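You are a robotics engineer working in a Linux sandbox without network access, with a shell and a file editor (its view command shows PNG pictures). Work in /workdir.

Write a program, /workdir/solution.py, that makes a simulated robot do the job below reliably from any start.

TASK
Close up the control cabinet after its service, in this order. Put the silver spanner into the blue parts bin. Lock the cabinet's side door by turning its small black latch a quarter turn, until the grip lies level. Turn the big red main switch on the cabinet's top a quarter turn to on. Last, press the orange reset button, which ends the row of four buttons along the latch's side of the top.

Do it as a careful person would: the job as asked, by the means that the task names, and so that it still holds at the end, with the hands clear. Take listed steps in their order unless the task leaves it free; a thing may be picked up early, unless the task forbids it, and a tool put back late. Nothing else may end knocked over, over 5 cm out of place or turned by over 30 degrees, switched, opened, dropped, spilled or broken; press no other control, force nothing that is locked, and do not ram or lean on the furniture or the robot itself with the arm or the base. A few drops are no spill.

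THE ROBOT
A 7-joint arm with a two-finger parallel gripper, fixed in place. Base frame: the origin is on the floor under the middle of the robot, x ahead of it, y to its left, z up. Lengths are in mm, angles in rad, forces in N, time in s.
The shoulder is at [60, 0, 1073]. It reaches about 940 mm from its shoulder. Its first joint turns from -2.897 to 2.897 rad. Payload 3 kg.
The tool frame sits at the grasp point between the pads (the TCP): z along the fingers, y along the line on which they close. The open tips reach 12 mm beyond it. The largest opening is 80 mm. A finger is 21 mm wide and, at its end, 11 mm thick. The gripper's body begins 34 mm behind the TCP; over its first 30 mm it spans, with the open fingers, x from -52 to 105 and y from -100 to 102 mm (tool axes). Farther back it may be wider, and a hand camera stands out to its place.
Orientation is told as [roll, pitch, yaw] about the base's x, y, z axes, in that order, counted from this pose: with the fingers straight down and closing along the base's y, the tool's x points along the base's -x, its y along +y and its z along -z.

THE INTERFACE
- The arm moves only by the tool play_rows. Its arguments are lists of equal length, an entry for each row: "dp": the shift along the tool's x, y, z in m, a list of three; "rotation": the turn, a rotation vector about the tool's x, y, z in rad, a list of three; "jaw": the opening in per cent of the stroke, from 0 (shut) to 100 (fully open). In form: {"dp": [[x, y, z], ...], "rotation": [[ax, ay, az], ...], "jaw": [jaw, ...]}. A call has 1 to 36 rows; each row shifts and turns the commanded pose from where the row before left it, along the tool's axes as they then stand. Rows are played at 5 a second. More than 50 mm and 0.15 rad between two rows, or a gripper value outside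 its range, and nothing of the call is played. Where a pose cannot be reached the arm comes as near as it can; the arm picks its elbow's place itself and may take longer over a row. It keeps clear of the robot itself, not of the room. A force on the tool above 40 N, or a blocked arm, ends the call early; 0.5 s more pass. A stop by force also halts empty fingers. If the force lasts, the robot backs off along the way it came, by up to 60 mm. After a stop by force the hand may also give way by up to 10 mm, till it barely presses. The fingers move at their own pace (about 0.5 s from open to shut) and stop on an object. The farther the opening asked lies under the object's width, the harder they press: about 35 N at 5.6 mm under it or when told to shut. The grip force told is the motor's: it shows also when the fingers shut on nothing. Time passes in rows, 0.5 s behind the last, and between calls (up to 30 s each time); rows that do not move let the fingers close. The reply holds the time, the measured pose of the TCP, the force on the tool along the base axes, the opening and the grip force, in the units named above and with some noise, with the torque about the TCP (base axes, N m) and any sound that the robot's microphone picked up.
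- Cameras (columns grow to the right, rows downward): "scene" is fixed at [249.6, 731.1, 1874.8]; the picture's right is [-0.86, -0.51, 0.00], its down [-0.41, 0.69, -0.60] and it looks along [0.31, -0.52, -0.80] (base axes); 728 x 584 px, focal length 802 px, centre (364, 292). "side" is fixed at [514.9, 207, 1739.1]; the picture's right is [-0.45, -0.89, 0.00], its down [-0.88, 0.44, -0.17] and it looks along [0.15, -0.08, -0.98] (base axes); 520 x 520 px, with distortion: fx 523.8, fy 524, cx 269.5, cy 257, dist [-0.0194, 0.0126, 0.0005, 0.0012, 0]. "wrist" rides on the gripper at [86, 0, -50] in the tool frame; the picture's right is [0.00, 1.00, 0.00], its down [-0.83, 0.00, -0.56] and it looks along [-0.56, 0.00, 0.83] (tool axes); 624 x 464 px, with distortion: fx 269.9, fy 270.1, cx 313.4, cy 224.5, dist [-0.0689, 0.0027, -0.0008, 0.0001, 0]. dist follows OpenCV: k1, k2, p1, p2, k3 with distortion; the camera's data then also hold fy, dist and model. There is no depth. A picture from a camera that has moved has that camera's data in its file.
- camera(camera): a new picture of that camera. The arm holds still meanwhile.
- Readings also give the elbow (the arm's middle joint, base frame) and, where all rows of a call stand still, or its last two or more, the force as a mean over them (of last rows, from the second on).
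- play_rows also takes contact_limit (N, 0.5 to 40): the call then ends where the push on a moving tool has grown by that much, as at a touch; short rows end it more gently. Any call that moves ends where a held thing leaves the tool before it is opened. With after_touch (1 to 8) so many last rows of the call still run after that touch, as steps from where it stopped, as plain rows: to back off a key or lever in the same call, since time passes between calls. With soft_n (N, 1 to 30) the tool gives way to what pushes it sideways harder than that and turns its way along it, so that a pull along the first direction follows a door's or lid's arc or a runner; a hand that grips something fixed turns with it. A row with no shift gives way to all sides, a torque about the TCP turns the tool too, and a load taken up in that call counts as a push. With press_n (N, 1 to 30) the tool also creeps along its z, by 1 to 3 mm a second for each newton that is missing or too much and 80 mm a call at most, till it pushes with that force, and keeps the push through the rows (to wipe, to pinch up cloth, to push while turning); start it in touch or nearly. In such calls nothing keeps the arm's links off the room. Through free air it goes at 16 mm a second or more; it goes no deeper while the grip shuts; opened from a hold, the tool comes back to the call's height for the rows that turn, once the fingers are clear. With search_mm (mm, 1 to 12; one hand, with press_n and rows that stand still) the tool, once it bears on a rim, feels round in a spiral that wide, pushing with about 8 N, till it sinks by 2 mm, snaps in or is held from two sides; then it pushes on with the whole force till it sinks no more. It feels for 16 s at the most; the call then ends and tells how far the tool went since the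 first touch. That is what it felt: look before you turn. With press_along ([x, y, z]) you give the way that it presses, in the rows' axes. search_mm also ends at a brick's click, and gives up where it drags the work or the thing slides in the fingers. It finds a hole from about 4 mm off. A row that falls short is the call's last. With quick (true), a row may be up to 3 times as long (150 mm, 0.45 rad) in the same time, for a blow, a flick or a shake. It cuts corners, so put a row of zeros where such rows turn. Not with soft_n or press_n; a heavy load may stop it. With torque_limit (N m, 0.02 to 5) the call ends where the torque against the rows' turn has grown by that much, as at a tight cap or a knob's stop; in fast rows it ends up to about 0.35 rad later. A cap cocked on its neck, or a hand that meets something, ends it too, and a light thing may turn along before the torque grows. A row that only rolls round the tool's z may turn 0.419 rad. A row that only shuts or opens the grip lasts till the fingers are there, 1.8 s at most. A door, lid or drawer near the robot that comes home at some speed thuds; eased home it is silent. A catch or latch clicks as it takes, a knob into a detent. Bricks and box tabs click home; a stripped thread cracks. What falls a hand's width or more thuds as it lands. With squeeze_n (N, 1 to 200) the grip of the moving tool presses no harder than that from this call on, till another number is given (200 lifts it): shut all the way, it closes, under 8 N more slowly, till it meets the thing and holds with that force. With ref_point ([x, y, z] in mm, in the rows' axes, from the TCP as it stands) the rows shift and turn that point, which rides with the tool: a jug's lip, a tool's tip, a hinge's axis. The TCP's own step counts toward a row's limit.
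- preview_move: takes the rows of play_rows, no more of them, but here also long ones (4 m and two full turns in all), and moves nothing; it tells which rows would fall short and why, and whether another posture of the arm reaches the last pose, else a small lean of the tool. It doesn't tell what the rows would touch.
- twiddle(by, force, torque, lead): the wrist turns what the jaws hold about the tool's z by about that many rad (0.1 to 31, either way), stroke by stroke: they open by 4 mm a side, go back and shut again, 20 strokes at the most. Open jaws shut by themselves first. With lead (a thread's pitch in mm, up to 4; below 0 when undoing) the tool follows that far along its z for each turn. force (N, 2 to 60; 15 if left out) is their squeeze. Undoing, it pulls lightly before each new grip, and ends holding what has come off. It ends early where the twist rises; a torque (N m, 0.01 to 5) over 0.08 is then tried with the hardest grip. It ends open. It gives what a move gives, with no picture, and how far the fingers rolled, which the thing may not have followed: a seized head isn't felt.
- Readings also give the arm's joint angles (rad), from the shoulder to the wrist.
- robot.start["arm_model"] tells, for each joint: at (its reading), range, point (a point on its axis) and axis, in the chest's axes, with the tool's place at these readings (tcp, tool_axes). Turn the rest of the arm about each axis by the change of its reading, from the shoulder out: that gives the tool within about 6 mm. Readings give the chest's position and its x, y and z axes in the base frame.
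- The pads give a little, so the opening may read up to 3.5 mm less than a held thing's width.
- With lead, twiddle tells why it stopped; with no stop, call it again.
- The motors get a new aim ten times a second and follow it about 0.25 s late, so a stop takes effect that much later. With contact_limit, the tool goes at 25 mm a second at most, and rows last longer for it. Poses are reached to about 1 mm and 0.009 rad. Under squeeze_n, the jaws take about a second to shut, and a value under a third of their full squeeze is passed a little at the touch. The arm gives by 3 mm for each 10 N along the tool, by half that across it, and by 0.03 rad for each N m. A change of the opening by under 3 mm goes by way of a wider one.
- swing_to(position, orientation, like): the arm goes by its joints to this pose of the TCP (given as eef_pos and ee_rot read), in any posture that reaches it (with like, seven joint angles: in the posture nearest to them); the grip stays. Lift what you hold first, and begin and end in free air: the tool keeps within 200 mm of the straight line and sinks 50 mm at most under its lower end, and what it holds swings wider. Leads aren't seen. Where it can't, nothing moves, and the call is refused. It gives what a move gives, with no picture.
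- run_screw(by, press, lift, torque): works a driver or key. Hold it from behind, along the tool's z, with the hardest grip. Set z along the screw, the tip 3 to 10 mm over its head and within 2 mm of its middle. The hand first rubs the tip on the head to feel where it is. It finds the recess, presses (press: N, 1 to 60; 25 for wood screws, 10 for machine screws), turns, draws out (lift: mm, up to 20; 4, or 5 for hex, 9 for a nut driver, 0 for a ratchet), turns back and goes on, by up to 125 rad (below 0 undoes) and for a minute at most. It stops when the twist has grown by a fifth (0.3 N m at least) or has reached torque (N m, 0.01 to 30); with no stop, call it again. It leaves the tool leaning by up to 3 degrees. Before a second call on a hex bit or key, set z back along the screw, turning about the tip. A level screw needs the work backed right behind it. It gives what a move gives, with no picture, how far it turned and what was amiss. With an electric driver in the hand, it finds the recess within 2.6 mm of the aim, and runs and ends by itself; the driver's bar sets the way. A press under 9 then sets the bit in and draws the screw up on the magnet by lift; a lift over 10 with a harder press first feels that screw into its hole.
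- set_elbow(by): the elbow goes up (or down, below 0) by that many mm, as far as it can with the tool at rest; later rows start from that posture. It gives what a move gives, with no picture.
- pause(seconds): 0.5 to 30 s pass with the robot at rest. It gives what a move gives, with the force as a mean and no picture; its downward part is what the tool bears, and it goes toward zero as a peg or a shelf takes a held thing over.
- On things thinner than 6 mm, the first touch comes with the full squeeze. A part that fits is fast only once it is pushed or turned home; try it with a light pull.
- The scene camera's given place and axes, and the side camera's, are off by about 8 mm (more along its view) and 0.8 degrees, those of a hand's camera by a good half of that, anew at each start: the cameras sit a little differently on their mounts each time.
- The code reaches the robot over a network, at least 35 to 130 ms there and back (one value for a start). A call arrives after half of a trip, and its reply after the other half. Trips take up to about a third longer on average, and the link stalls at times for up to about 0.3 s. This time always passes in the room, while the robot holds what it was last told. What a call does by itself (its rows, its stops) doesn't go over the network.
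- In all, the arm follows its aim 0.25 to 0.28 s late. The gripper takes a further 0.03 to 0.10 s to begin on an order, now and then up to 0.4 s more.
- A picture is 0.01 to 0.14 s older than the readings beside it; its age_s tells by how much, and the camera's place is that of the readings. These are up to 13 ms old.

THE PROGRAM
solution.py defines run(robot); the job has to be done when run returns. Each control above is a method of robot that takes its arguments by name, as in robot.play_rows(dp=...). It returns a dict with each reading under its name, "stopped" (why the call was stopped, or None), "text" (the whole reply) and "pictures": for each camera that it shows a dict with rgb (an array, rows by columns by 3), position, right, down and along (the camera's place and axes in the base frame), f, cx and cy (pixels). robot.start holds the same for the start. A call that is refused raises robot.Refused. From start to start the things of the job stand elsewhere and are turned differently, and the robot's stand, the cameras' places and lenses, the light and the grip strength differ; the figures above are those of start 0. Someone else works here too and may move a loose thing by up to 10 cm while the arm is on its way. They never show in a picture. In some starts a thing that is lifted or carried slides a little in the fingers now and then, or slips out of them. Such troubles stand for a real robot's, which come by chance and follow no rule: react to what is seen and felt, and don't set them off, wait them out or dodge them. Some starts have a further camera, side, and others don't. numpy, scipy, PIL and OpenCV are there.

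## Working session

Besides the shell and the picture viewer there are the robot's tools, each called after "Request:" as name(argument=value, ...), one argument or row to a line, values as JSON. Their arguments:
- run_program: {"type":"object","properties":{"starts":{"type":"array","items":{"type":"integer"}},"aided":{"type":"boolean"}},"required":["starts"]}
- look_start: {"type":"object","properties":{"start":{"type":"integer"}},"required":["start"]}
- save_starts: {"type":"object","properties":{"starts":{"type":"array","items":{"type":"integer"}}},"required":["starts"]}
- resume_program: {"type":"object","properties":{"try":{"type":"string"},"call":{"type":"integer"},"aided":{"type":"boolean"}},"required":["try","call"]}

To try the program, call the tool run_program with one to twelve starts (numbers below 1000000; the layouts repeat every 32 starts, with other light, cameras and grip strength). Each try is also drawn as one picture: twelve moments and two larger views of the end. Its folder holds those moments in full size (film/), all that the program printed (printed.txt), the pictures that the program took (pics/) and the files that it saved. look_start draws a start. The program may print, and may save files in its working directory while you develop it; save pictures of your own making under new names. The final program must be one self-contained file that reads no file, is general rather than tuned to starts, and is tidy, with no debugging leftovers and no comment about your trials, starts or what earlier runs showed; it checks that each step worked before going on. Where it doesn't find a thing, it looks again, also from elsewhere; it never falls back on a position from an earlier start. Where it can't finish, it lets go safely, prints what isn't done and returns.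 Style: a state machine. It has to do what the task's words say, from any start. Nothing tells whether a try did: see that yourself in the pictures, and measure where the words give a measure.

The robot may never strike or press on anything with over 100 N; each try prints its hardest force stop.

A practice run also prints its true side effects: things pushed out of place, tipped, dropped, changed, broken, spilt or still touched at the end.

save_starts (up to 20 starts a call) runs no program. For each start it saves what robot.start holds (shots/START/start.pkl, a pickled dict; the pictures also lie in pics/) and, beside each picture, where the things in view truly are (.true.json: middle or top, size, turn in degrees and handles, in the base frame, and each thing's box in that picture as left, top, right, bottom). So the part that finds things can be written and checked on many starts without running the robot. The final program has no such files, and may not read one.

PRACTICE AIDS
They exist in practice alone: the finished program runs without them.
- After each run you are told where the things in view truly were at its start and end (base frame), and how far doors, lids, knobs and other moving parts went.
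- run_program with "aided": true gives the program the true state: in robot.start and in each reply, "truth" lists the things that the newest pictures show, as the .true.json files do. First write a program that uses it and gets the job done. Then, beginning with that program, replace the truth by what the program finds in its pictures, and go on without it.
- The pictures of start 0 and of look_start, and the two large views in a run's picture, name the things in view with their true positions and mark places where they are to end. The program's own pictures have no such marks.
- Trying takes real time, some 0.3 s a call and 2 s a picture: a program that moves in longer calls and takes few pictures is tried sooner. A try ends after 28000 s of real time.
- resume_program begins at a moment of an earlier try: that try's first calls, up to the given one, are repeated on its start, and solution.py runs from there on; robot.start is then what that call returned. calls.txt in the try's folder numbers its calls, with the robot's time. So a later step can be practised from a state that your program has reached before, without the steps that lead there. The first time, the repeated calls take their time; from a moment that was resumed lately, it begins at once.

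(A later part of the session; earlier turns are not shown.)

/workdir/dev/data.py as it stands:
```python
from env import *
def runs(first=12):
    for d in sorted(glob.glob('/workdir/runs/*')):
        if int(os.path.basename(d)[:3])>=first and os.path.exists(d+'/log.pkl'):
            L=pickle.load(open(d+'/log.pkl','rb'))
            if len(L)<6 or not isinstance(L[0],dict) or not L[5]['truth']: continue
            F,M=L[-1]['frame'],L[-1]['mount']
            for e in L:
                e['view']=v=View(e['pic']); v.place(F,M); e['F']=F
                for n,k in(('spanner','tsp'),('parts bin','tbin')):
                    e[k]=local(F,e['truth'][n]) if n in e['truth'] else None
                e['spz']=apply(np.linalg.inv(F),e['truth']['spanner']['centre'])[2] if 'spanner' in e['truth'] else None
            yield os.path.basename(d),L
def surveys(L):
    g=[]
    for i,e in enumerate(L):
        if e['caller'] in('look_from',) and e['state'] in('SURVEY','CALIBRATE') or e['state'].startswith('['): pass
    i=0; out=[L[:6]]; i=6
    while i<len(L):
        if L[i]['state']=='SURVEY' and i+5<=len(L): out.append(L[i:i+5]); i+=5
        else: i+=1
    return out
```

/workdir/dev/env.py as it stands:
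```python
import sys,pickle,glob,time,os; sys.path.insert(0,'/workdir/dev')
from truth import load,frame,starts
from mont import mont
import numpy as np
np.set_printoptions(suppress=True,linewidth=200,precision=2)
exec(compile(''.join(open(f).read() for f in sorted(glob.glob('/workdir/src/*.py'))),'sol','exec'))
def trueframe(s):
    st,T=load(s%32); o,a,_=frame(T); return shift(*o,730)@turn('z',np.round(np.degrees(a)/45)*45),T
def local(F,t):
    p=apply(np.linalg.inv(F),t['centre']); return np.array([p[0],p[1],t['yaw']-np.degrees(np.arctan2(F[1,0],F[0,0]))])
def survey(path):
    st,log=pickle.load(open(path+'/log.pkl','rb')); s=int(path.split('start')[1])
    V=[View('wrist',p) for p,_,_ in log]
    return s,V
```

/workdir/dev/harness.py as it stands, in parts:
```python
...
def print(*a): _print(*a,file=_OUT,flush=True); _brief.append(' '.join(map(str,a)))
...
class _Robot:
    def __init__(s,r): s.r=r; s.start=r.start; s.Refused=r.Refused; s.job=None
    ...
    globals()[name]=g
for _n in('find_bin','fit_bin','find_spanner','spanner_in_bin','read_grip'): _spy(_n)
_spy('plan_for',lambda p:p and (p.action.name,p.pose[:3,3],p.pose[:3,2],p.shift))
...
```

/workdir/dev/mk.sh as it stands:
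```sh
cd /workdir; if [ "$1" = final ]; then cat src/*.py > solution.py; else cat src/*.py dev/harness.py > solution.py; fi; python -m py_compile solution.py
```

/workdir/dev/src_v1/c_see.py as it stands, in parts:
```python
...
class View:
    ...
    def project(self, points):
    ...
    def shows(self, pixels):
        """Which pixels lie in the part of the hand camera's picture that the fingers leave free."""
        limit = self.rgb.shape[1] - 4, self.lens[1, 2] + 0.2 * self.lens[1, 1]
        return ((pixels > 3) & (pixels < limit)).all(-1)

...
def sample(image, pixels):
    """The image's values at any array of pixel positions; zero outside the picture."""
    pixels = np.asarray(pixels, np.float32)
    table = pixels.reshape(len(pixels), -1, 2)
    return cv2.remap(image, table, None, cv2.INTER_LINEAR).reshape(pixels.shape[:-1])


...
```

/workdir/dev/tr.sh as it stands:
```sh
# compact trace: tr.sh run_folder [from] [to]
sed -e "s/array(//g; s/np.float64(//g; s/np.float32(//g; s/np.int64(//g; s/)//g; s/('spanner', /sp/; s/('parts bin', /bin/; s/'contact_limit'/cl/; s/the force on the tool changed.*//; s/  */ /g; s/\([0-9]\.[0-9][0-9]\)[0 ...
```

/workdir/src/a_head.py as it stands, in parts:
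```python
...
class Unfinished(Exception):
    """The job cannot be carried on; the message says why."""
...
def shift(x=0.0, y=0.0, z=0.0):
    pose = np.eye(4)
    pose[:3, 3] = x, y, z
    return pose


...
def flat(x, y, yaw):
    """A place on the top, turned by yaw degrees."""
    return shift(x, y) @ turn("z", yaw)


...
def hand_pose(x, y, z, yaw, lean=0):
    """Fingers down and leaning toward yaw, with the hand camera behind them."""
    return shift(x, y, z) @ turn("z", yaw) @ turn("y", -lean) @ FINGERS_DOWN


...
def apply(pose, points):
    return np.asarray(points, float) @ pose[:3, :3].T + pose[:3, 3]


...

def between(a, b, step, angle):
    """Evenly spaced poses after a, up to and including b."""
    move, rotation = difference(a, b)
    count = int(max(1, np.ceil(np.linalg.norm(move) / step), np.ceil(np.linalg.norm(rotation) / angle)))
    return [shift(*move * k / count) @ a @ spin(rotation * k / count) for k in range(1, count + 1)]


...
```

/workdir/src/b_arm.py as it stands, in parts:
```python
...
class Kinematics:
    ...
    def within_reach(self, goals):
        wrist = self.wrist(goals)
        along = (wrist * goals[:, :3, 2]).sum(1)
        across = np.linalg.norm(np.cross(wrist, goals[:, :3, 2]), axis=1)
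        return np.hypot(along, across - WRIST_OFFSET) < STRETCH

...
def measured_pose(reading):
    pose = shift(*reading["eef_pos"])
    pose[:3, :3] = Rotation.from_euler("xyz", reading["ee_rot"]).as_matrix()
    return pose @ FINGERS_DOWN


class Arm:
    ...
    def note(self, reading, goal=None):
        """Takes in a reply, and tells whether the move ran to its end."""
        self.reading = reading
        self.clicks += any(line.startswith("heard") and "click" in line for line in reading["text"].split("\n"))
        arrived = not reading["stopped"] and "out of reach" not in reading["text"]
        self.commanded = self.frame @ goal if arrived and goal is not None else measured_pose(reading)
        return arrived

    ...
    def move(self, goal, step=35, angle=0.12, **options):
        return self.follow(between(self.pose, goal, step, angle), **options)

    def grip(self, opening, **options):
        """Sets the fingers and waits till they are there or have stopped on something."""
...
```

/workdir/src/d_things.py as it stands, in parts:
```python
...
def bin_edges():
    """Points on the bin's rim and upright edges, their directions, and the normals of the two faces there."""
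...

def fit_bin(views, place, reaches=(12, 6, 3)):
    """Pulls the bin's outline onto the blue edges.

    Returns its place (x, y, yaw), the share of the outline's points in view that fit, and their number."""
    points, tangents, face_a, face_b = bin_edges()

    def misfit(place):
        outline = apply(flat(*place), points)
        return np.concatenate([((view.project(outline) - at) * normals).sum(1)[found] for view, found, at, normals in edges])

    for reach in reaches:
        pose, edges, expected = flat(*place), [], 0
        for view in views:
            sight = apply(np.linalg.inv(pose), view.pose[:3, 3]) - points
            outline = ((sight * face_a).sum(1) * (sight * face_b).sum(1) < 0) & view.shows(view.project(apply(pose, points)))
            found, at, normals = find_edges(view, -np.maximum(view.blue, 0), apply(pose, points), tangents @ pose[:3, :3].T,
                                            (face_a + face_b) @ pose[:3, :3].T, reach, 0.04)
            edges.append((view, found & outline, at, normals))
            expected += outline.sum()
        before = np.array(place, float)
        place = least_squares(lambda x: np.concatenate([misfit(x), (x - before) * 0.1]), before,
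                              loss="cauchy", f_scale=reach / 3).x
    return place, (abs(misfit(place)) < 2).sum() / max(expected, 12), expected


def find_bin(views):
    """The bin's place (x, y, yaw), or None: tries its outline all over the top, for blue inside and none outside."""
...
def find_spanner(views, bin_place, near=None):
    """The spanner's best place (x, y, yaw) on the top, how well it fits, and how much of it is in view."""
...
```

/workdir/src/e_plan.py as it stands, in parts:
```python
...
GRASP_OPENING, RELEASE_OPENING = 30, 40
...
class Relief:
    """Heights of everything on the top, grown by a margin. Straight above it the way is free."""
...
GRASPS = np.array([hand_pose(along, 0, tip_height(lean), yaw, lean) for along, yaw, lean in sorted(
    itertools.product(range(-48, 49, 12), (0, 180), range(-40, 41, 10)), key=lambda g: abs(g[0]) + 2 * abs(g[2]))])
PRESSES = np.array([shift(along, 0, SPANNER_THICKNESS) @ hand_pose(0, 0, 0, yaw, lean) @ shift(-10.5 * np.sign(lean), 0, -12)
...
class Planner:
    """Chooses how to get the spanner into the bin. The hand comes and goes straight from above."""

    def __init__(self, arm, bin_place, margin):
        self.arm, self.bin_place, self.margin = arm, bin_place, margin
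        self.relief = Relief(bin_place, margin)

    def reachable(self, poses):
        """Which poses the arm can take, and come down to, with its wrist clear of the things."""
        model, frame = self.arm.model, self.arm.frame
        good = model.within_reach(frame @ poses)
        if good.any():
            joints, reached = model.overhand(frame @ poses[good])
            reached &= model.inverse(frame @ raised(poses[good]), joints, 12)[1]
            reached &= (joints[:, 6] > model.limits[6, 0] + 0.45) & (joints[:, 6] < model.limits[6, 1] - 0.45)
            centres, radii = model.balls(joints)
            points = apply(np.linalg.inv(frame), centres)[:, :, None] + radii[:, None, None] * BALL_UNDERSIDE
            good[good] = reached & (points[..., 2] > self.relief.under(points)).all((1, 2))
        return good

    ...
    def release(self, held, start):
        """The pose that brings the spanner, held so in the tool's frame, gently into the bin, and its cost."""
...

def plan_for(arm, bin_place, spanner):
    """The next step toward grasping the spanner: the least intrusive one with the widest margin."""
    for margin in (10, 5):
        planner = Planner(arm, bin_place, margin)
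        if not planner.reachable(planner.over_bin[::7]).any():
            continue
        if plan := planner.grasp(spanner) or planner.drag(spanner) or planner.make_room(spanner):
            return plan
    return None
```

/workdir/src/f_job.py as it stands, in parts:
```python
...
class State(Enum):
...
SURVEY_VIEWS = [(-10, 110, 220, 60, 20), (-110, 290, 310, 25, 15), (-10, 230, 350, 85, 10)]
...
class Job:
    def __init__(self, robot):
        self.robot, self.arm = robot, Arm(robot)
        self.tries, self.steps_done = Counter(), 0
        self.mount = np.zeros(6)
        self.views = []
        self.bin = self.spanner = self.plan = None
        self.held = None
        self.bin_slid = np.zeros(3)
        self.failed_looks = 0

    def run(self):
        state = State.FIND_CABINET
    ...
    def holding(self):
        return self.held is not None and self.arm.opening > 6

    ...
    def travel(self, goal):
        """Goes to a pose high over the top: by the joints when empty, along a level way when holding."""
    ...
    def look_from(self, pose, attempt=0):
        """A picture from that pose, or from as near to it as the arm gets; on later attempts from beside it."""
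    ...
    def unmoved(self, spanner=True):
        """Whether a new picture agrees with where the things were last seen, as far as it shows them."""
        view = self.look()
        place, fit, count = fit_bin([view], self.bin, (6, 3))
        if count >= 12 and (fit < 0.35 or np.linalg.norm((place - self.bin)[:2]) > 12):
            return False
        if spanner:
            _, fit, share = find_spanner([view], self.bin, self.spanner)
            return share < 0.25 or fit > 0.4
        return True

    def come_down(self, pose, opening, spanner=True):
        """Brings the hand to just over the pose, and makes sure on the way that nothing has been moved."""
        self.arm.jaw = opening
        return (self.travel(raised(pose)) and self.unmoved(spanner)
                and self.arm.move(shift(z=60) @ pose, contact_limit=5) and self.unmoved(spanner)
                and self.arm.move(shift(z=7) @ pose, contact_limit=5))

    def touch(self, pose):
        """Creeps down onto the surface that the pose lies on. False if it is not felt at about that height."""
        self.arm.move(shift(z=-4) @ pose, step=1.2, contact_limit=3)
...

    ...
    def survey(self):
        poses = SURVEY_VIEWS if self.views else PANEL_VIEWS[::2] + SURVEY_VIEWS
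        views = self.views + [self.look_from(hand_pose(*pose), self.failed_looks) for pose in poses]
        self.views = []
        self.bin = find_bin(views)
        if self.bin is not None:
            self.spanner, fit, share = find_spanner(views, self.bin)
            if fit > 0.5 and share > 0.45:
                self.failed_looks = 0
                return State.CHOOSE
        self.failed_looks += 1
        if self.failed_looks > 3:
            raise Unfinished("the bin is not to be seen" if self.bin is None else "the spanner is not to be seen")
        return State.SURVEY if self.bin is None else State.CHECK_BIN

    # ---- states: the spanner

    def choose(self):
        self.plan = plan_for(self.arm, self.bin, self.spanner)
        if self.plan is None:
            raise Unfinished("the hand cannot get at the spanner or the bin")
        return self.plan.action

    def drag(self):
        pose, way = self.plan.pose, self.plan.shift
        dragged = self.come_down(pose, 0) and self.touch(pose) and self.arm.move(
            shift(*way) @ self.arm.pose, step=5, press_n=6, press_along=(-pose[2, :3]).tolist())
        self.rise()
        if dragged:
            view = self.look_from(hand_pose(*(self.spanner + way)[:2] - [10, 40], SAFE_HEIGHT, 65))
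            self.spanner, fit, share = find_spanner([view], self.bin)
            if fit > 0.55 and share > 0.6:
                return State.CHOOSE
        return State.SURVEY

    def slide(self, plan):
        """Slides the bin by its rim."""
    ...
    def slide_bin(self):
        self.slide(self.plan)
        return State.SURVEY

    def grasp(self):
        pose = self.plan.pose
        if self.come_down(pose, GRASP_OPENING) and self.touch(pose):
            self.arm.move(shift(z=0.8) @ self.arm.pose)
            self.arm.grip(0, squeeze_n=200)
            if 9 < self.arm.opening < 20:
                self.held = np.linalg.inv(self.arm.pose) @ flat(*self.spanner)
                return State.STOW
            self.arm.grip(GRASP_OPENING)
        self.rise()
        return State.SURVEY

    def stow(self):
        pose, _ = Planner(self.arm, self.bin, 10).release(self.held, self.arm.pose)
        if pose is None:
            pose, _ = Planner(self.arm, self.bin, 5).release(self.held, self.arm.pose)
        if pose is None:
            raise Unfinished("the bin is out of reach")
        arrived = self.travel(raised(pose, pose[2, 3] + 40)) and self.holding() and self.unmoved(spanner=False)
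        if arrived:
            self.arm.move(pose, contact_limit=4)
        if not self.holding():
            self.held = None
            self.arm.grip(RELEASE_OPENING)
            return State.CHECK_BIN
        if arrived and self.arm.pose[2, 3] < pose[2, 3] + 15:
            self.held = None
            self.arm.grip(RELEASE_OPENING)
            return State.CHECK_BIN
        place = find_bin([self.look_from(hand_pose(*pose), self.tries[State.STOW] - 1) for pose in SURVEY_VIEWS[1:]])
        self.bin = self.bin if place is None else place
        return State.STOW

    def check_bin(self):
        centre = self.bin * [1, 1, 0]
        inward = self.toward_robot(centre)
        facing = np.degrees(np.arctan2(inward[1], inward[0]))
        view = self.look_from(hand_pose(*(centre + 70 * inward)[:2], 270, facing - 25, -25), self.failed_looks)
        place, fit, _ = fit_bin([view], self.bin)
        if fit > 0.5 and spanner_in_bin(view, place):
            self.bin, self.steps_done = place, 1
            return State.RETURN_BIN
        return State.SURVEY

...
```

```bash
cd /workdir && n=$(grep -n "REACH_LATCH" runs/015_start53/trace.txt | head -1 | cut -d: -f1); sh dev/tr.sh runs/015_start53 $n | cut -c1-130 | sed -n '2,6p;17,32p'
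```

```text
 swing 0 [-100.6 -0. 300. ] F [0.1, -0.9, 0.3] T 0.02 open 29.7 q [ 0.5 0. -0.1 2.1 0. 1. 0.1] t 93.7 
 play_ 2 [-100.5 -0.1 300.1] F [0.4, 0.0, 0.1] T 0.04 open 47.7 q [ 0.5 0. -0.1 2.1 0. 1. 0.1] t 95.0 
 swing 0 [-203.3 11.2 240.5] F [0.3, 0.5, 0.8] T 0.01 open 47.7 q [ 0.9 0.2 0.1 2.5 -1.6 1.6 1.1] t 98.0 
 play_ 2 [-203.2 10.8 240.4] F [0.1, -0.8, -0.4] T 0.05 open 47.7 q [ 0.9 0.2 0.1 2.5 -1.6 1.6 1.1] t 99.0 
 play_ 12 [-205.2 11.2 -143.6] F [-0.3, 0.8, 0.0] T 0.04 open 47.7 q [ 0.9 1.4 0. 1.8 -1.6 1.6 1.6] t 102.0 
 play_ 2 [-203.3 -26.1 -130.2] F [0.8, 0.1, 0.1] T 0.01 open 48.3 q [ 0.9 1.3 0. 1.9 -1.6 1.6 1.6] t 117.5 
 play_ 3 [-204.7 11.1 -141.7] F [0.4, -0.3, -0.1] T 0.05 open 48.3 q [ 0.9 1.4 0. 1.8 -1.6 1.6 1.6] t 118.6 
TURN_LATCH
 pic 26 sp[ 52., 240., 4., 35., 1.] bin[-53., 438., 62., 12., 0.]
 read_grip 90.0
 play_ 12 [-202.5 13.1 239.3] F [0.8, 0.0, -0.4] T 0.04 open 48.3 q [ 0.9 0.2 0.1 2.5 -1.6 1.6 1.1] t 121.8 
REACH_SWITCH
 swing 0 [ 0.1 0.1 280.2] F [0.4, -0.6, 1.3] T 0.03 open 48.3 q [ 0.3 0.3 0. 1.8 -0. 1. -2. ] t 126.9 
 play_ 2 [ 0. 0.1 280.3] F [0.0, -0.4, -0.5] T 0.04 open 48.3 q [ 0.3 0.3 0. 1.8 -0. 1. -2. ] t 127.8 
 play_ 7 [ 0.8 2.8 99.5] F [0.1, 0.2, -0.1] T 0.04 open 48.3 q [ 0.3 0.6 0. 1.8 -0. 0.7 -2. ] t 129.8 
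TURN_SWITCH
 pic 27 sp[ 52., 240., 4., 35., 1.] bin[-53., 438., 62., 12., 0.]
 read_grip 0.0
 play_ 2 [ 0.8 2.9 99.8] F [-0.2, -0.5, -0.2] T 0.05 open 48.3 q [ 0.3 0.6 0. 1.8 -0. 0.7 -2. ] t 131.0 
 play_ 3 {cl: 6} [ 0.1 1.7 43.2] F [-0.3, 0.4, 0.1] T 0.02 open 48.3 q [ 0.3 0.7 0. 1.8 -0. 0.6 -2. ] t 134.3 
 play_ 2 {'squeeze_n': 200} [-0.7 1.1 43.3] F [-1.9, -1.0, 0.8] T 0.28 open 13.2 G 37.9 q [ 0.3 0.7 0. 1.8 -0. 0.6 -2. ] t 135.6 
```

```bash
cd /workdir && cp -r src dev/src_v2 && cat > dev/u2.py <<'E'
from data import *
rng=np.random.default_rng(0)
def support(view, place, d, th):
    points, tangents, face_a, face_b = bin_edges()
    pose=flat(*place); eye=apply(np.linalg.inv(pose), view.pose[:3, 3])
    sight = eye - points
    outline = ((sight * face_a).sum(1) * (sight * face_b).sum(1) < 0) & view.shows(view.project(apply(pose, points)))
    inner,outer=(sample(view.blue,view.project(apply(pose,points+k*(face_a+face_b)))) for k in(-d,d))
    return (inner-np.maximum(outer,0)>th)[outline].mean() if outline.sum()>=12 else np.nan
E_=[(n,i,e) for n,L in runs() for i,e in enumerate(L) if e['caller']=='unmoved' and e['bin'] is not None and not(n=='013_start28' and i>12)]
S=[[e['bin']+[r*np.cos(a),r*np.sin(a),0] for a,r in zip(rng.uniform(0,6.28,10),rng.uniform(40,100,10))] for n,i,e in E_]
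for d in(6,9,12):
  for th in(.1,.15,.25):
    t=np.array([support(e['view'],e['bin'],d,th) for n,i,e in E_]); f=np.array([[support(e['view'],p,d,th) for p in s] for (n,i,e),s in zip(E_,S)]).ravel()
    f=f[~np.isnan(f)]; print(d,th,np.sort(t)[:6],[(f<k).mean().round(2) for k in(.2,.3,.4)])
E
cd dev && OMP_NUM_THREADS=1 python u2.py | sed 's/np.float64//g'
```

```text
6 0.1 [0.46 0.64 0.75 0.76 0.81 0.82] [(0.75), (0.86), (0.93)]
6 0.15 [0.46 0.61 0.63 0.72 0.73 0.75] [(0.79), (0.89), (0.93)]
6 0.25 [0.46 0.5  0.52 0.56 0.69 0.7 ] [(0.86), (0.92), (0.96)]
9 0.1 [0.58 0.72 0.75 0.78 0.85 0.89] [(0.65), (0.78), (0.88)]
9 0.15 [0.58 0.59 0.66 0.75 0.76 0.84] [(0.69), (0.82), (0.89)]
9 0.25 [0.48 0.55 0.58 0.59 0.73 0.75] [(0.76), (0.88), (0.92)]
12 0.1 [0.53 0.69 0.75 0.88 0.89 0.93] [(0.55), (0.68), (0.8)]
12 0.15 [0.53 0.66 0.75 0.85 0.86 0.88] [(0.59), (0.73), (0.85)]
12 0.25 [0.5  0.5  0.52 0.59 0.7  0.7 ] [(0.66), (0.8), (0.87)]
```

```bash
cd /workdir && python - <<'E'
import re
def sub(f,a,b,n=1):
    s=open(f).read(); assert s.count(a)>=1,(f,a); open(f,'w').write(s.replace(a,b) if n==0 else s.replace(a,b,n))
A,B,C,D,P,J=['src/'+x+'.py' for x in('a_head','b_arm','c_see','d_things','e_plan','f_job')]

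sub(A,'''def between(a, b''','''def distance(a, b):
    return np.linalg.norm(a[..., :3, 3] - b[..., :3, 3], axis=-1)


def between(a, b''')

sub(B,'''        self.commanded = self.frame @ goal if arrived and goal is not None else measured_pose(reading)
''','''        self.commanded = measured_pose(reading)
        if arrived and goal is not None:
            # Under load the arm gives, and the next rows still start from where it was sent.
            if distance(self.frame @ goal, self.commanded) < 2 or np.linalg.norm(reading["ft_force"]) > 3:
                self.commanded = self.frame @ goal
''')

sub(D,'''def fit_bin(views, place, reaches=(12, 6, 3)):''','''def bin_outline(view, pose):
    """Which of the bin's edge points are on its outline in that view, and in the picture."""
    points, _, face_a, face_b = bin_edges()
    sight = apply(np.linalg.inv(pose), view.pose[:3, 3]) - points
    return ((sight * face_a).sum(1) * (sight * face_b).sum(1) < 0) & view.shows(view.project(apply(pose, points)))


def bin_gone(view, place):
    """Whether the view shows that the bin is not at that place."""
    pose, (points, _, face_a, face_b) = flat(*place), bin_edges()
    inner, outer = (sample(view.blue, view.project(apply(pose, points + depth * (face_a + face_b))))
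                    for depth in (-6, 6))
    fits = (inner - np.maximum(outer, 0) > 0.15)[bin_outline(view, pose)]
    return len(fits) >= 12 and fits.mean() < 0.3


def fit_bin(views, place):''')
sub(D,'''    for reach in reaches:
''','''    for reach in (12, 6, 3):
''')
sub(D,'''            sight = apply(np.linalg.inv(pose), view.pose[:3, 3]) - points
            outline = ((sight * face_a).sum(1) * (sight * face_b).sum(1) < 0) & view.shows(view.project(apply(pose, points)))
            found, at''','''            outline = bin_outline(view, pose)
            found, at''')

sub(P,'itertools.product(range(-48, 49, 12), (0, 180)','itertools.product(range(-48, 25, 12), (0, 180)')
sub(P,'''    def __init__(self, arm, bin_place, margin):
        self.arm, self.bin_place, self.margin = arm, bin_place, margin
        self.relief = Relief(bin_place, margin)
''','''    def __init__(self, arm, bin_place, margin, failed=()):
        self.arm, self.bin_place, self.margin, self.failed = arm, bin_place, margin, failed
        self.relief = Relief(bin_place, margin)
''')
sub(P,'''        good = model.within_reach(frame @ poses)
''','''        good = model.within_reach(frame @ poses)
        for pose in self.failed:
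            good &= (distance(poses, pose) > 20) | (abs(poses - pose)[:, :3, :3].max((1, 2)) > 0.3)
''')
sub(P,'''def plan_for(arm, bin_place, spanner):
    """The next step toward grasping the spanner: the least intrusive one with the widest margin."""
    for margin in (10, 5):
        planner = Planner(arm, bin_place, margin)
''','''def planners(arm, bin_place, failed):
    """Planners in order of preference: away from poses that have failed, and with a wide margin."""
    return (Planner(arm, bin_place, margin, avoid) for avoid in ([failed, []] if failed else [[]]) for margin in (10, 5))


def plan_for(arm, bin_place, spanner, failed):
    """The least intrusive next step toward grasping the spanner."""
    for planner in planners(arm, bin_place, failed):
''')

sub(J,'''        self.failed_looks = 0

    def run''','''        self.failed_looks, self.failed_poses = 0, []

    def run''')
sub(J,'''        place, fit, count = fit_bin([view], self.bin, (6, 3))
        if count >= 12 and (fit < 0.35 or np.linalg.norm((place - self.bin)[:2]) > 12):
            return False
''','''        if bin_gone(view, self.bin):
            return False
''')
sub(J,'''        views = self.views + [self.look_from(hand_pose(*pose), self.failed_looks) for pose in poses]
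        self.views = []
        self.bin = find_bin(views)
        if self.bin is not None:
            self.spanner, fit, share = find_spanner(views, self.bin)
            if fit > 0.5 and share > 0.45:
                self.failed_looks = 0
                return State.CHOOSE
''','''        attempt = self.failed_looks + len(self.failed_poses)
        views = self.views + [self.look_from(hand_pose(*pose), attempt) for pose in poses]
        self.views = []
        self.bin = find_bin(views)
        if self.bin is not None:
            place, fit, share = find_spanner(views, self.bin)
            if fit > 0.5 and share > 0.45:
                return self.spanner_seen(place)
''')
sub(J,'''    # ---- states: the spanner

    def choose(self):
        self.plan = plan_for(self.arm, self.bin, self.spanner)
''','''    def spanner_seen(self, place):
        """If the spanner lies where it lay before, the last approach is to blame and will not be repeated."""
        if self.spanner is not None and abs(place - self.spanner).max() < 8:
            self.failed_poses.append(self.plan.pose)
        else:
            self.failed_poses = []
        self.spanner, self.failed_looks = place, 0
        return State.CHOOSE

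    # ---- states: the spanner

    def choose(self):
        self.plan = plan_for(self.arm, self.bin, self.spanner, self.failed_poses)
''')
sub(J,'''            self.spanner, fit, share = find_spanner([view], self.bin)
            if fit > 0.55 and share > 0.6:
                return State.CHOOSE
''','''            place, fit, share = find_spanner([view], self.bin)
            if fit > 0.55 and share > 0.6:
                return self.spanner_seen(place)
''')
sub(J,'''        self.slide(self.plan)
        return State.SURVEY
''','''        self.slide(self.plan)
        return State.SURVEY
''')
sub(J,'''        if self.come_down(pose, GRASP_OPENING) and self.touch(pose):
            self.arm.move(shift(z=0.8) @ self.arm.pose)
''','''        if self.come_down(pose, GRASP_OPENING) and self.touch(pose) and self.unmoved():
            self.arm.move(shift(z=-0.7) @ self.arm.pose)
''')
s=open(J).read()
i,j=s.index('    def stow(self):'),s.index('    def check_bin')
s=s[:i]+'''    def stow(self):
        arm = self.arm
        releases = (planner.release(self.held, arm.pose)[0] for planner in planners(arm, self.bin, self.failed_poses))
        goal = next((pose for pose in releases if pose is not None), None)
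        if goal is None:
            raise Unfinished("the bin is out of reach")
        if self.travel(shift(z=40) @ goal) and self.holding() and self.unmoved(spanner=False):
            arm.move(goal, contact_limit=4)
        if self.holding() and distance(arm.pose, goal) > 15:
            self.failed_poses.append(goal)
            place = find_bin([self.look_from(hand_pose(*pose), self.tries[State.STOW] - 1) for pose in SURVEY_VIEWS[1:]])
            self.bin = self.bin if place is None else place
            return State.STOW
        self.held = self.spanner = None
        arm.grip(RELEASE_OPENING)
        return State.CHECK_BIN

'''+s[j:]
open(J,'w').write(s)
sub('dev/harness.py',"for _n in('find_bin','fit_bin',","for _n in('find_bin','bin_gone',")
E
sh dev/mk.sh; cat dev/t_plan.py
```

```text
from env import *
class Rb: pass
def setup(s):
    st,_=load(s); F,T=trueframe(s); r=Rb(); r.start=st; arm=Arm(r); arm.frame=F
    return arm,local(F,T['spanner']),local(F,T['parts bin'])
def yl(p):
    yaw=np.degrees(heading(p)); z=(turn('z',-yaw)@p)[:3,2]; return '%s y%.0f l%.0f r%.0f'%(p[:3,3].round(),yaw,np.degrees(np.arctan2(z[0],-z[2])),np.degrees(np.arcsin(z[1])))
if __name__=='__main__':
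  for s in map(int,sys.argv[1:]):
    arm,sp,b=setup(s); t=time.time(); out=[]
    for k in range(3):
        P=plan_for(arm,b,sp)
        if P is None: out.append('NONE'); break
        out.append('%s %s %s'%(P.action.name,yl(P.pose),'' if P.shift is None else P.shift[:2]))
        if P.action==State.GRASP:
            held=np.linalg.inv(P.pose)@flat(*sp); r=Planner(arm,b,10).release(held,P.pose)[0]
            c=(r@held); out.append('REL %s h%.0f low%.0f q7 %.1f>%.1f'%(yl(r),c[2,3],apply(c,SPANNER_POINTS)[:,2].min(),arm.posture(P.pose)[6],arm.posture(r)[6])); break
        if P.action==State.DRAG: sp=sp+P.shift
        else: b=b+P.shift
    print(s,' | '.join(out),round(time.time()-t,1),flush=True)
```

Request:
run_program(
  starts=[9,15,12,3,5,4,14,28],
  aided=true,
)

```text
start 9: the program ran to its end; ended at 216 s after 115 calls; force stops 0; side effects: none; picture: runs/016_start9/film.png
truly, at the start (base frame, mm): spanner middle [620.0, 426.0, 734.0], turned 0.0 degrees; parts bin middle [647.0, 532.0, 792.0], turned -89.0 degrees; cabinet latch middle [466.0, 238.0, 602.0], turned to 0.0 degrees (shut 0.0, open 90.0); main switch middle [616.0, 265.0, 753.0], turned to 0.0 degrees (shut 0.0, open 90.0); reset button middle [522.0, 228.0, 743.0], slid to -0.0 (shut 0.0, open 4.0); belt stop button middle [522.0, 272.0, 738.0], slid to -0.0 (shut 0.0, open 4.0); belt back button middle [522.0, 322.0, 738.0], slid to -0.0 (shut 0.0, open 4.0); belt start button middle [522.0, 372.0, 738.0], slid to -0.0 (shut 0.0, open 4.0)
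truly, at the end (base frame, mm): spanner middle [664.0, 533.0, 738.0], turned 15.0 degrees; parts bin middle [647.0, 534.0, 792.0], turned -89.0 degrees; cabinet latch middle [466.0, 236.0, 600.0], turned to 89.8 degrees (shut 0.0, open 90.0); main switch middle [618.0, 265.0, 753.0], turned to 90.0 degrees (shut 0.0, open 90.0); reset button middle [522.0, 228.0, 743.0], slid to -0.0 (shut 0.0, open 4.0); belt stop button middle [522.0, 272.0, 738.0], slid to -0.0 (shut 0.0, open 4.0); belt back button middle [522.0, 322.0, 738.0], slid to -0.0 (shut 0.0, open 4.0); belt start button middle [522.0, 372.0, 738.0], slid to -0.0 (shut 0.0, open 4.0); vacuum on button middle [712.0, 228.0, 743.0], slid to -0.0 (shut 0.0, open 4.0); vacuum off button middle [712.0, 272.0, 738.0], slid to -0.0 (shut 0.0, open 4.0); lift down button middle [712.0, 322.0, 738.0], slid to -0.0 (shut 0.0, open 4.0); lift up button middle [712.0, 372.0, 738.0], slid to -0.0 (shut 0.0, open 4.0); control pendant middle [611.0, 138.0, 602.0], turned 0.0 degrees; pendant power button middle [733.0, 116.0, 667.0], slid to -0.0 (shut 0.0, open 3.0); emergency stop middle [733.0, 94.0, 613.0], slid to 0.0 (shut 0.0, open 7.0)
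truly, parts that move: cabinet latch turns from 0 (shut) to 90 (open) degrees: 0 at the start, 0 to 89.8 on the way, 89.8 at the end; main switch turns from 0 (shut) to 90 (open) degrees: 0 at the start, 0 to 90 on the way, 90 at the end; reset button slides from 0 (shut) to 4 (open) mm: -0 at the start, -0 to 4 on the way, -0 at the end; belt stop button slides from 0 (shut) to 4 (open) mm: -0 at the start, -0 to -0 on the way, -0 at the end; belt back button slides from 0 (shut) to 4 (open) mm: -0 at the start, -0 to -0 on the way, -0 at the end; belt start button slides from 0 (shut) to 4 (open) mm: -0 at the start, -0 to -0 on the way, -0 at the end; vacuum off button slides from 0 (shut) to 4 (open) mm: -0 at the start, -0 to -0 on the way, -0 at the end; vacuum on button slides from 0 (shut) to 4 (open) mm: -0 at the start, -0 to -0 on the way, -0 at the end
.. SLIDE_BIN [bin88] SURVEY CHOOSE GRASP STOW [ner89] CHECK_BIN RETURN_BIN [ner87] [bin88] CHECK_BIN ..ok

start 15: the program ran to its end; ended at 143 s after 74 calls; force stops 0; side effects: none; picture: runs/016_start15/film.png
truly, at the start (base frame, mm): spanner middle [615.0, 499.0, 734.0], turned 51.0 degrees; parts bin middle [570.0, 700.0, 792.0], turned -90.0 degrees; cabinet latch middle [416.0, 288.0, 602.0], turned to 0.0 degrees (shut 0.0, open 90.0); main switch middle [566.0, 315.0, 753.0], turned to 0.0 degrees (shut 0.0, open 90.0); reset button middle [472.0, 278.0, 743.0], slid to -0.0 (shut 0.0, open 4.0); belt stop button middle [472.0, 322.0, 738.0], slid to -0.0 (shut 0.0, open 4.0); belt back button middle [472.0, 372.0, 738.0], slid to -0.0 (shut 0.0, open 4.0)
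truly, at the end (base frame, mm): spanner middle [585.0, 698.0, 738.0], turned -167.0 degrees; parts bin middle [570.0, 700.0, 792.0], turned -90.0 degrees; cabinet latch middle [416.0, 286.0, 600.0], turned to 89.9 degrees (shut 0.0, open 90.0); main switch middle [568.0, 315.0, 753.0], turned to 90.0 degrees (shut 0.0, open 90.0); reset button middle [472.0, 278.0, 743.0], slid to -0.0 (shut 0.0, open 4.0); belt stop button middle [472.0, 322.0, 738.0], slid to -0.0 (shut 0.0, open 4.0); belt back button middle [472.0, 372.0, 738.0], slid to -0.0 (shut 0.0, open 4.0); belt start button middle [472.0, 422.0, 738.0], slid to -0.0 (shut 0.0, open 4.0); vacuum on button middle [662.0, 278.0, 743.0], slid to -0.0 (shut 0.0, open 4.0); vacuum off button middle [662.0, 322.0, 738.0], slid to -0.0 (shut 0.0, open 4.0); lift down button middle [662.0, 372.0, 738.0], slid to -0.0 (shut 0.0, open 4.0); lift up button middle [662.0, 422.0, 738.0], slid to -0.0 (shut 0.0, open 4.0); control pendant middle [561.0, 188.0, 602.0], turned 0.0 degrees; emergency stop middle [683.0, 144.0, 613.0], slid to 0.0 (shut 0.0, open 7.0)
truly, parts that move: cabinet latch turns from 0 (shut) to 90 (open) degrees: 0 at the start, 0 to 89.9 on the way, 89.9 at the end; main switch turns from 0 (shut) to 90 (open) degrees: 0 at the start, 0 to 90 on the way, 90 at the end; reset button slides from 0 (shut) to 4 (open) mm: -0 at the start, -0 to 2.9 on the way, -0 at the end; belt stop button slides from 0 (shut) to 4 (open) mm: -0 at the start, -0 to -0 on the way, -0 at the end; belt back button slides from 0 (shut) to 4 (open) mm: -0 at the start, -0 to -0 on the way, -0 at the end; vacuum off button slides from 0 (shut) to 4 (open) mm: -0 at the start, -0 to -0 on the way, -0 at the end; vacuum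 on button slides from 0 (shut) to 4 (open) mm: -0 at the start, -0 to -0 on the way, -0 at the end; lift down button slides from 0 (shut) to 4 (open) mm: -0 at the start, -0 to -0 on the way, -0 at the end
.. GRASP STOW [ner83] CHECK_BIN ..ok

start 12: the program ran to its end; ended at 164 s after 85 calls; force stops 0; side effects: none; picture: runs/016_start12/film.png
truly, at the start (base frame, mm): spanner middle [520.0, 517.0, 734.0], turned 0.0 degrees; parts bin middle [560.0, 691.0, 792.0], turned 136.0 degrees; cabinet latch middle [366.0, 338.0, 602.0], turned to 0.0 degrees (shut 0.0, open 90.0); main switch middle [516.0, 365.0, 753.0], turned to 0.0 degrees (shut 0.0, open 90.0); reset button middle [422.0, 328.0, 743.0], slid to -0.0 (shut 0.0, open 4.0)
truly, at the end (base frame, mm): spanner middle [547.0, 677.0, 738.0], turned 50.0 degrees; parts bin middle [560.0, 691.0, 792.0], turned 136.0 degrees; cabinet latch middle [366.0, 336.0, 600.0], turned to 89.6 degrees (shut 0.0, open 90.0); main switch middle [518.0, 365.0, 753.0], turned to 90.0 degrees (shut 0.0, open 90.0); reset button middle [422.0, 328.0, 743.0], slid to -0.0 (shut 0.0, open 4.0); belt stop button middle [422.0, 372.0, 738.0], slid to -0.0 (shut 0.0, open 4.0); belt back button middle [422.0, 422.0, 738.0], slid to -0.0 (shut 0.0, open 4.0); belt start button middle [422.0, 472.0, 738.0], slid to -0.0 (shut 0.0, open 4.0); vacuum on button middle [612.0, 328.0, 743.0], slid to -0.0 (shut 0.0, open 4.0); vacuum off button middle [612.0, 372.0, 738.0], slid to -0.0 (shut 0.0, open 4.0); lift down button middle [612.0, 422.0, 738.0], slid to -0.0 (shut 0.0, open 4.0); lift up button middle [612.0, 472.0, 738.0], slid to -0.0 (shut 0.0, open 4.0); control pendant middle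 [511.0, 238.0, 602.0], turned 0.0 degrees; emergency stop middle [633.0, 194.0, 613.0], slid to 0.0 (shut 0.0, open 7.0)
truly, parts that move: cabinet latch turns from 0 (shut) to 90 (open) degrees: 0 at the start, 0 to 89.9 on the way, 89.6 at the end; main switch turns from 0 (shut) to 90 (open) degrees: 0 at the start, 0 to 90 on the way, 90 at the end; reset button slides from 0 (shut) to 4 (open) mm: -0 at the start, -0 to 2.9 on the way, -0 at the end; belt stop button slides from 0 (shut) to 4 (open) mm: -0 at the start, -0 to -0 on the way, -0 at the end; belt back button slides from 0 (shut) to 4 (open) mm: -0 at the start, -0 to -0 on the way, -0 at the end; vacuum off button slides from 0 (shut) to 4 (open) mm: -0 at the start, -0 to -0 on the way, -0 at the end; lift down button slides from 0 (shut) to 4 (open) mm: -0 at the start, -0 to -0 on the way, -0 at the end; vacuum on button slides from 0 (shut) to 4 (open) mm: -0 at the start, -0 to -0 on the way, -0 at the end
.. DRAG [ner70] CHOOSE GRASP STOW [ner66] CHECK_BIN ..ok

start 3: the program ran to its end; ended at 181 s after 97 calls; force stops 0; side effects: none; picture: runs/016_start3/film.png
truly, at the start (base frame, mm): spanner middle [167.0, 752.0, 734.0], turned -97.0 degrees; parts bin middle [13.0, 885.0, 792.0], turned 111.0 degrees; cabinet latch middle [232.0, 498.0, 602.0], turned to 0.0 degrees (shut 0.0, open 90.0); main switch middle [319.0, 623.0, 753.0], turned to 0.0 degrees (shut 0.0, open 90.0); reset button middle [279.0, 530.0, 743.0], slid to -0.0 (shut 0.0, open 4.0)
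truly, at the end (base frame, mm): spanner middle [37.0, 885.0, 738.0], turned 25.0 degrees; parts bin middle [13.0, 885.0, 792.0], turned 111.0 degrees; cabinet latch middle [233.0, 496.0, 600.0], turned to 89.8 degrees (shut 0.0, open 90.0); main switch middle [320.0, 624.0, 753.0], turned to 90.0 degrees (shut 0.0, open 90.0); reset button middle [279.0, 530.0, 743.0], slid to -0.0 (shut 0.0, open 4.0); belt stop button middle [247.0, 561.0, 738.0], slid to -0.0 (shut 0.0, open 4.0); belt back button middle [212.0, 597.0, 738.0], slid to -0.0 (shut 0.0, open 4.0); belt start button middle [177.0, 632.0, 738.0], slid to -0.0 (shut 0.0, open 4.0); vacuum on button middle [413.0, 665.0, 743.0], slid to -0.0 (shut 0.0, open 4.0); vacuum off button middle [382.0, 696.0, 738.0], slid to -0.0 (shut 0.0, open 4.0); lift down button middle [346.0, 731.0, 738.0], slid to -0.0 (shut 0.0, open 4.0); lift up button middle [311.0, 767.0, 738.0], slid to -0.0 (shut 0.0, open 4.0); control pendant middle [405.0, 529.0, 602.0], turned 45.0 degrees; emergency stop middle [522.0, 585.0, 613.0], slid to 0.0 (shut 0.0, open 7.0)
truly, parts that move: cabinet latch turns from 0 (shut) to 90 (open) degrees: 0 at the start, 0 to 89.8 on the way, 89.8 at the end; main switch turns from 0 (shut) to 90 (open) degrees: 0 at the start, 0 to 90 on the way, 90 at the end; reset button slides from 0 (shut) to 4 (open) mm: -0 at the start, -0 to 2.8 on the way, -0 at the end; belt stop button slides from 0 (shut) to 4 (open) mm: -0 at the start, -0 to -0 on the way, -0 at the end; vacuum off button slides from 0 (shut) to 4 (open) mm: -0 at the start, -0 to -0 on the way, -0 at the end; vacuum on button slides from 0 (shut) to 4 (open) mm: -0 at the start, -0 to -0 on the way, -0 at the end; belt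 back button slides from 0 (shut) to 4 (open) mm: -0 at the start, -0 to -0 on the way, -0 at the end; lift down button slides from 0 (shut) to 4 (open) mm: -0 at the start, -0 to -0 on the way, -0 at the end
.. GRASP [ner88] SURVEY CHOOSE GRASP STOW [ner115] CHECK_BIN ..ok

start 5: the program ran to its end; ended at 151 s after 75 calls; force stops 0; side effects: none; picture: runs/016_start5/film.png
truly, at the start (base frame, mm): spanner middle [323.0, 710.0, 734.0], turned 0.0 degrees; parts bin middle [334.0, 885.0, 792.0], turned -54.0 degrees; cabinet latch middle [216.0, 488.0, 602.0], turned to 0.0 degrees (shut 0.0, open 90.0); main switch middle [366.0, 515.0, 753.0], turned to 0.0 degrees (shut 0.0, open 90.0); reset button middle [272.0, 478.0, 743.0], slid to -0.0 (shut 0.0, open 4.0)
truly, at the end (base frame, mm): spanner middle [343.0, 888.0, 738.0], turned 52.0 degrees; parts bin middle [334.0, 885.0, 792.0], turned -54.0 degrees; cabinet latch middle [216.0, 488.0, 602.0], turned to -0.0 degrees (shut 0.0, open 90.0); main switch middle [366.0, 515.0, 753.0], turned to 0.0 degrees (shut 0.0, open 90.0); reset button middle [272.0, 478.0, 743.0], slid to -0.0 (shut 0.0, open 4.0); belt stop button middle [272.0, 522.0, 738.0], slid to -0.0 (shut 0.0, open 4.0); belt back button middle [272.0, 572.0, 738.0], slid to -0.0 (shut 0.0, open 4.0); belt start button middle [272.0, 622.0, 738.0], slid to -0.0 (shut 0.0, open 4.0); vacuum off button middle [462.0, 522.0, 738.0], slid to -0.0 (shut 0.0, open 4.0); vacuum on button middle [462.0, 478.0, 743.0], slid to -0.0 (shut 0.0, open 4.0); lift down button middle [462.0, 572.0, 738.0], slid to -0.0 (shut 0.0, open 4.0); lift up button middle [462.0, 622.0, 738.0], slid to -0.0 (shut 0.0, open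 4.0); control pendant middle [361.0, 388.0, 602.0], turned 0.0 degrees
truly, parts that move: cabinet latch turns from 0 (shut) to 90 (open) degrees: 0 at the start, 0 to 0 on the way, -0 at the end; main switch turns from 0 (shut) to 90 (open) degrees: 0 at the start, 0 to 0 on the way, 0 at the end; reset button slides from 0 (shut) to 4 (open) mm: -0 at the start, -0 to -0 on the way, -0 at the end; vacuum off button slides from 0 (shut) to 4 (open) mm: -0 at the start, -0 to -0 on the way, -0 at the end; vacuum on button slides from 0 (shut) to 4 (open) mm: -0 at the start, -0 to -0 on the way, -0 at the end; lift down button slides from 0 (shut) to 4 (open) mm: -0 at the start, -0 to -0 on the way, -0 at the end; belt stop button slides from 0 (shut) to 4 (open) mm: -0 at the start, -0 to -0 on the way, -0 at the end; belt back button slides from 0 (shut) to 4 (open) mm: -0 at the start, -0 to -0 on the way, -0 at the end
.. DRAG [ner35] CHOOSE GRASP STOW [ner123] CHECK_BIN RETURN_BIN REACH_LATCH SHORT REACH_LATCH SHORT REACH_LATCH SHORT REACH_LATCH SHORT Stopped: REACH_LATCH keeps failing. Not done: lock the door; turn the main switch on; press the reset button.

start 4: the program ran to its end; ended at 169 s after 85 calls; force stops 0; side effects: none; picture: runs/016_start4/film.png
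truly, at the start (base frame, mm): spanner middle [465.0, 660.0, 734.0], turned 0.0 degrees; parts bin middle [422.0, 835.0, 792.0], turned 6.0 degrees; cabinet latch middle [266.0, 438.0, 602.0], turned to 0.0 degrees (shut 0.0, open 90.0); main switch middle [416.0, 465.0, 753.0], turned to 0.0 degrees (shut 0.0, open 90.0); reset button middle [322.0, 428.0, 743.0], slid to -0.0 (shut 0.0, open 4.0)
truly, at the end (base frame, mm): spanner middle [403.0, 839.0, 738.0], turned -54.0 degrees; parts bin middle [422.0, 835.0, 792.0], turned 6.0 degrees; cabinet latch middle [266.0, 436.0, 600.0], turned to 89.8 degrees (shut 0.0, open 90.0); main switch middle [418.0, 465.0, 753.0], turned to 90.0 degrees (shut 0.0, open 90.0); reset button middle [322.0, 428.0, 743.0], slid to -0.0 (shut 0.0, open 4.0); belt stop button middle [322.0, 472.0, 738.0], slid to -0.0 (shut 0.0, open 4.0); belt back button middle [322.0, 522.0, 738.0], slid to -0.0 (shut 0.0, open 4.0); belt start button middle [322.0, 572.0, 738.0], slid to -0.0 (shut 0.0, open 4.0); vacuum on button middle [512.0, 428.0, 743.0], slid to -0.0 (shut 0.0, open 4.0); vacuum off button middle [512.0, 472.0, 738.0], slid to -0.0 (shut 0.0, open 4.0); lift down button middle [512.0, 522.0, 738.0], slid to -0.0 (shut 0.0, open 4.0); lift up button middle [512.0, 572.0, 738.0], slid to -0.0 (shut 0.0, open 4.0); control pendant middle [411.0, 338.0, 602.0], turned 0.0 degrees; emergency stop middle [533.0, 294.0, 613.0], slid to 0.0 (shut 0.0, open 7.0)
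truly, parts that move: cabinet latch turns from 0 (shut) to 90 (open) degrees: 0 at the start, 0 to 89.8 on the way, 89.8 at the end; main switch turns from 0 (shut) to 90 (open) degrees: 0 at the start, 0 to 90 on the way, 90 at the end; reset button slides from 0 (shut) to 4 (open) mm: -0 at the start, -0 to 2.7 on the way, -0 at the end; belt stop button slides from 0 (shut) to 4 (open) mm: -0 at the start, -0 to -0 on the way, -0 at the end; vacuum off button slides from 0 (shut) to 4 (open) mm: -0 at the start, -0 to -0 on the way, -0 at the end; vacuum on button slides from 0 (shut) to 4 (open) mm: -0 at the start, -0 to -0 on the way, -0 at the end; belt back button slides from 0 (shut) to 4 (open) mm: -0 at the start, -0 to -0 on the way, -0 at the end; lift down button slides from 0 (shut) to 4 (open) mm: -0 at the start, -0 to -0 on the way, -0 at the end
.. DRAG [ner86] CHOOSE GRASP STOW [ner106] CHECK_BIN ..ok

start 14: the program ran to its end; ended at 204 s after 117 calls; force stops 0; side effects: none; picture: runs/016_start14/film.png
truly, at the start (base frame, mm): spanner middle [754.0, 160.0, 734.0], turned -45.0 degrees; parts bin middle [916.0, 241.0, 792.0], turned -57.0 degrees; cabinet latch middle [533.0, 157.0, 602.0], turned to 0.0 degrees (shut 0.0, open 90.0); main switch middle [658.0, 70.0, 753.0], turned to 0.0 degrees (shut 0.0, open 90.0); reset button middle [566.0, 111.0, 743.0], slid to -0.0 (shut 0.0, open 4.0)
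truly, at the end (base frame, mm): spanner middle [723.0, 244.0, 742.0], turned -49.0 degrees; parts bin middle [916.0, 241.0, 792.0], turned -57.0 degrees; cabinet latch middle [533.0, 158.0, 602.0], turned to 0.0 degrees (shut 0.0, open 90.0); main switch middle [658.0, 70.0, 753.0], turned to 0.0 degrees (shut 0.0, open 90.0); reset button middle [566.0, 111.0, 743.0], slid to -0.0 (shut 0.0, open 4.0); belt start button middle [667.0, 212.0, 738.0], slid to -0.0 (shut 0.0, open 4.0); lift up button middle [802.0, 78.0, 738.0], slid to -0.0 (shut 0.0, open 4.0); belt back button middle [632.0, 177.0, 738.0], slid to -0.0 (shut 0.0, open 4.0); lift down button middle [766.0, 43.0, 738.0], slid to -0.0 (shut 0.0, open 4.0); belt stop button middle [597.0, 142.0, 738.0], slid to -0.0 (shut 0.0, open 4.0); vacuum off button middle [731.0, 7.0, 738.0], slid to -0.0 (shut 0.0, open 4.0)
truly, parts that move: cabinet latch turns from 0 (shut) to 90 (open) degrees: 0 at the start, 0 to 0 on the way, 0 at the end; main switch turns from 0 (shut) to 90 (open) degrees: 0 at the start, 0 to 0 on the way, 0 at the end; reset button slides from 0 (shut) to 4 (open) mm: -0 at the start, -0 to -0 on the way, -0 at the end; belt stop button slides from 0 (shut) to 4 (open) mm: -0 at the start, -0 to -0 on the way, -0 at the end; vacuum off button slides from 0 (shut) to 4 (open) mm: -0 at the start, -0 to -0 on the way, -0 at the end; belt back button slides from 0 (shut) to 4 (open) mm: -0 at the start, -0 to -0 on the way, -0 at the end; vacuum on button slides from 0 (shut) to 4 (open) mm: -0 at the start, -0 to -0 on the way, -0 at the end; lift down button slides from 0 (shut) to 4 (open) mm: -0 at the start, -0 to -0 on the way, -0 at the end
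.. DRAG [ner71] CHOOSE GRASP STOW CHECK_BIN SURVEY CHECK_BIN SURVEY CHECK_BIN SURVEY CHECK_BIN SURVEY Stopped: the spanner is not to be seen. Not done: put the spanner into the bin; lock the door; turn the main switch on; press the reset button.

start 28: the program ran to its end; ended at 252 s after 138 calls; force stops 0; side effects: none; picture: runs/016_start28/film.png
truly, at the start (base frame, mm): spanner middle [799.0, -290.0, 734.0], turned -45.0 degrees; parts bin middle [921.0, -143.0, 792.0], turned 127.0 degrees; cabinet latch middle [568.0, -302.0, 602.0], turned to 0.0 degrees (shut 0.0, open 90.0); main switch middle [694.0, -389.0, 753.0], turned to 0.0 degrees (shut 0.0, open 90.0); reset button middle [601.0, -349.0, 743.0], slid to -0.0 (shut 0.0, open 4.0)
truly, at the end (base frame, mm): spanner middle [940.0, -137.0, 738.0], turned -145.0 degrees; parts bin middle [918.0, -142.0, 792.0], turned 128.0 degrees; cabinet latch middle [567.0, -304.0, 600.0], turned to 89.8 degrees (shut 0.0, open 90.0); main switch middle [695.0, -391.0, 753.0], turned to 90.0 degrees (shut 0.0, open 90.0); reset button middle [601.0, -349.0, 743.0], slid to -0.0 (shut 0.0, open 4.0); belt stop button middle [632.0, -318.0, 738.0], slid to -0.0 (shut 0.0, open 4.0); belt back button middle [668.0, -283.0, 738.0], slid to -0.0 (shut 0.0, open 4.0); belt start button middle [703.0, -247.0, 738.0], slid to -0.0 (shut 0.0, open 4.0); vacuum on button middle [736.0, -483.0, 743.0], slid to -0.0 (shut 0.0, open 4.0); vacuum off button middle [767.0, -452.0, 738.0], slid to -0.0 (shut 0.0, open 4.0); lift down button middle [802.0, -417.0, 738.0], slid to -0.0 (shut 0.0, open 4.0); lift up button middle [837.0, -382.0, 738.0], slid to -0.0 (shut 0.0, open 4.0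); control pendant middle [600.0, -476.0, 602.0], turned -45.0 degrees; emergency stop middle [656.0, -593.0, 613.0], slid to 0.0 (shut 0.0, open 7.0)
truly, parts that move: cabinet latch turns from 0 (shut) to 90 (open) degrees: 0 at the start, 0 to 89.8 on the way, 89.8 at the end; main switch turns from 0 (shut) to 90 (open) degrees: 0 at the start, 0 to 90 on the way, 90 at the end; reset button slides from 0 (shut) to 4 (open) mm: -0 at the start, -0 to 2.6 on the way, -0 at the end; vacuum off button slides from 0 (shut) to 4 (open) mm: -0 at the start, -0 to -0 on the way, -0 at the end; lift down button slides from 0 (shut) to 4 (open) mm: -0 at the start, -0 to -0 on the way, -0 at the end; belt stop button slides from 0 (shut) to 4 (open) mm: -0 at the start, -0 to -0 on the way, -0 at the end; belt back button slides from 0 (shut) to 4 (open) mm: -0 at the start, -0 to -0 on the way, -0 at the end; vacuum on button slides from 0 (shut) to 4 (open) mm: -0 at the start, -0 to -0 on the way, -0 at the end
.. DRAG [ner56] SURVEY CHOOSE SLIDE_BIN [bin101] SURVEY CHOOSE GRASP STOW CHECK_BIN RETURN_BIN [ner102] [bin103] CHECK_BIN ..ok
```

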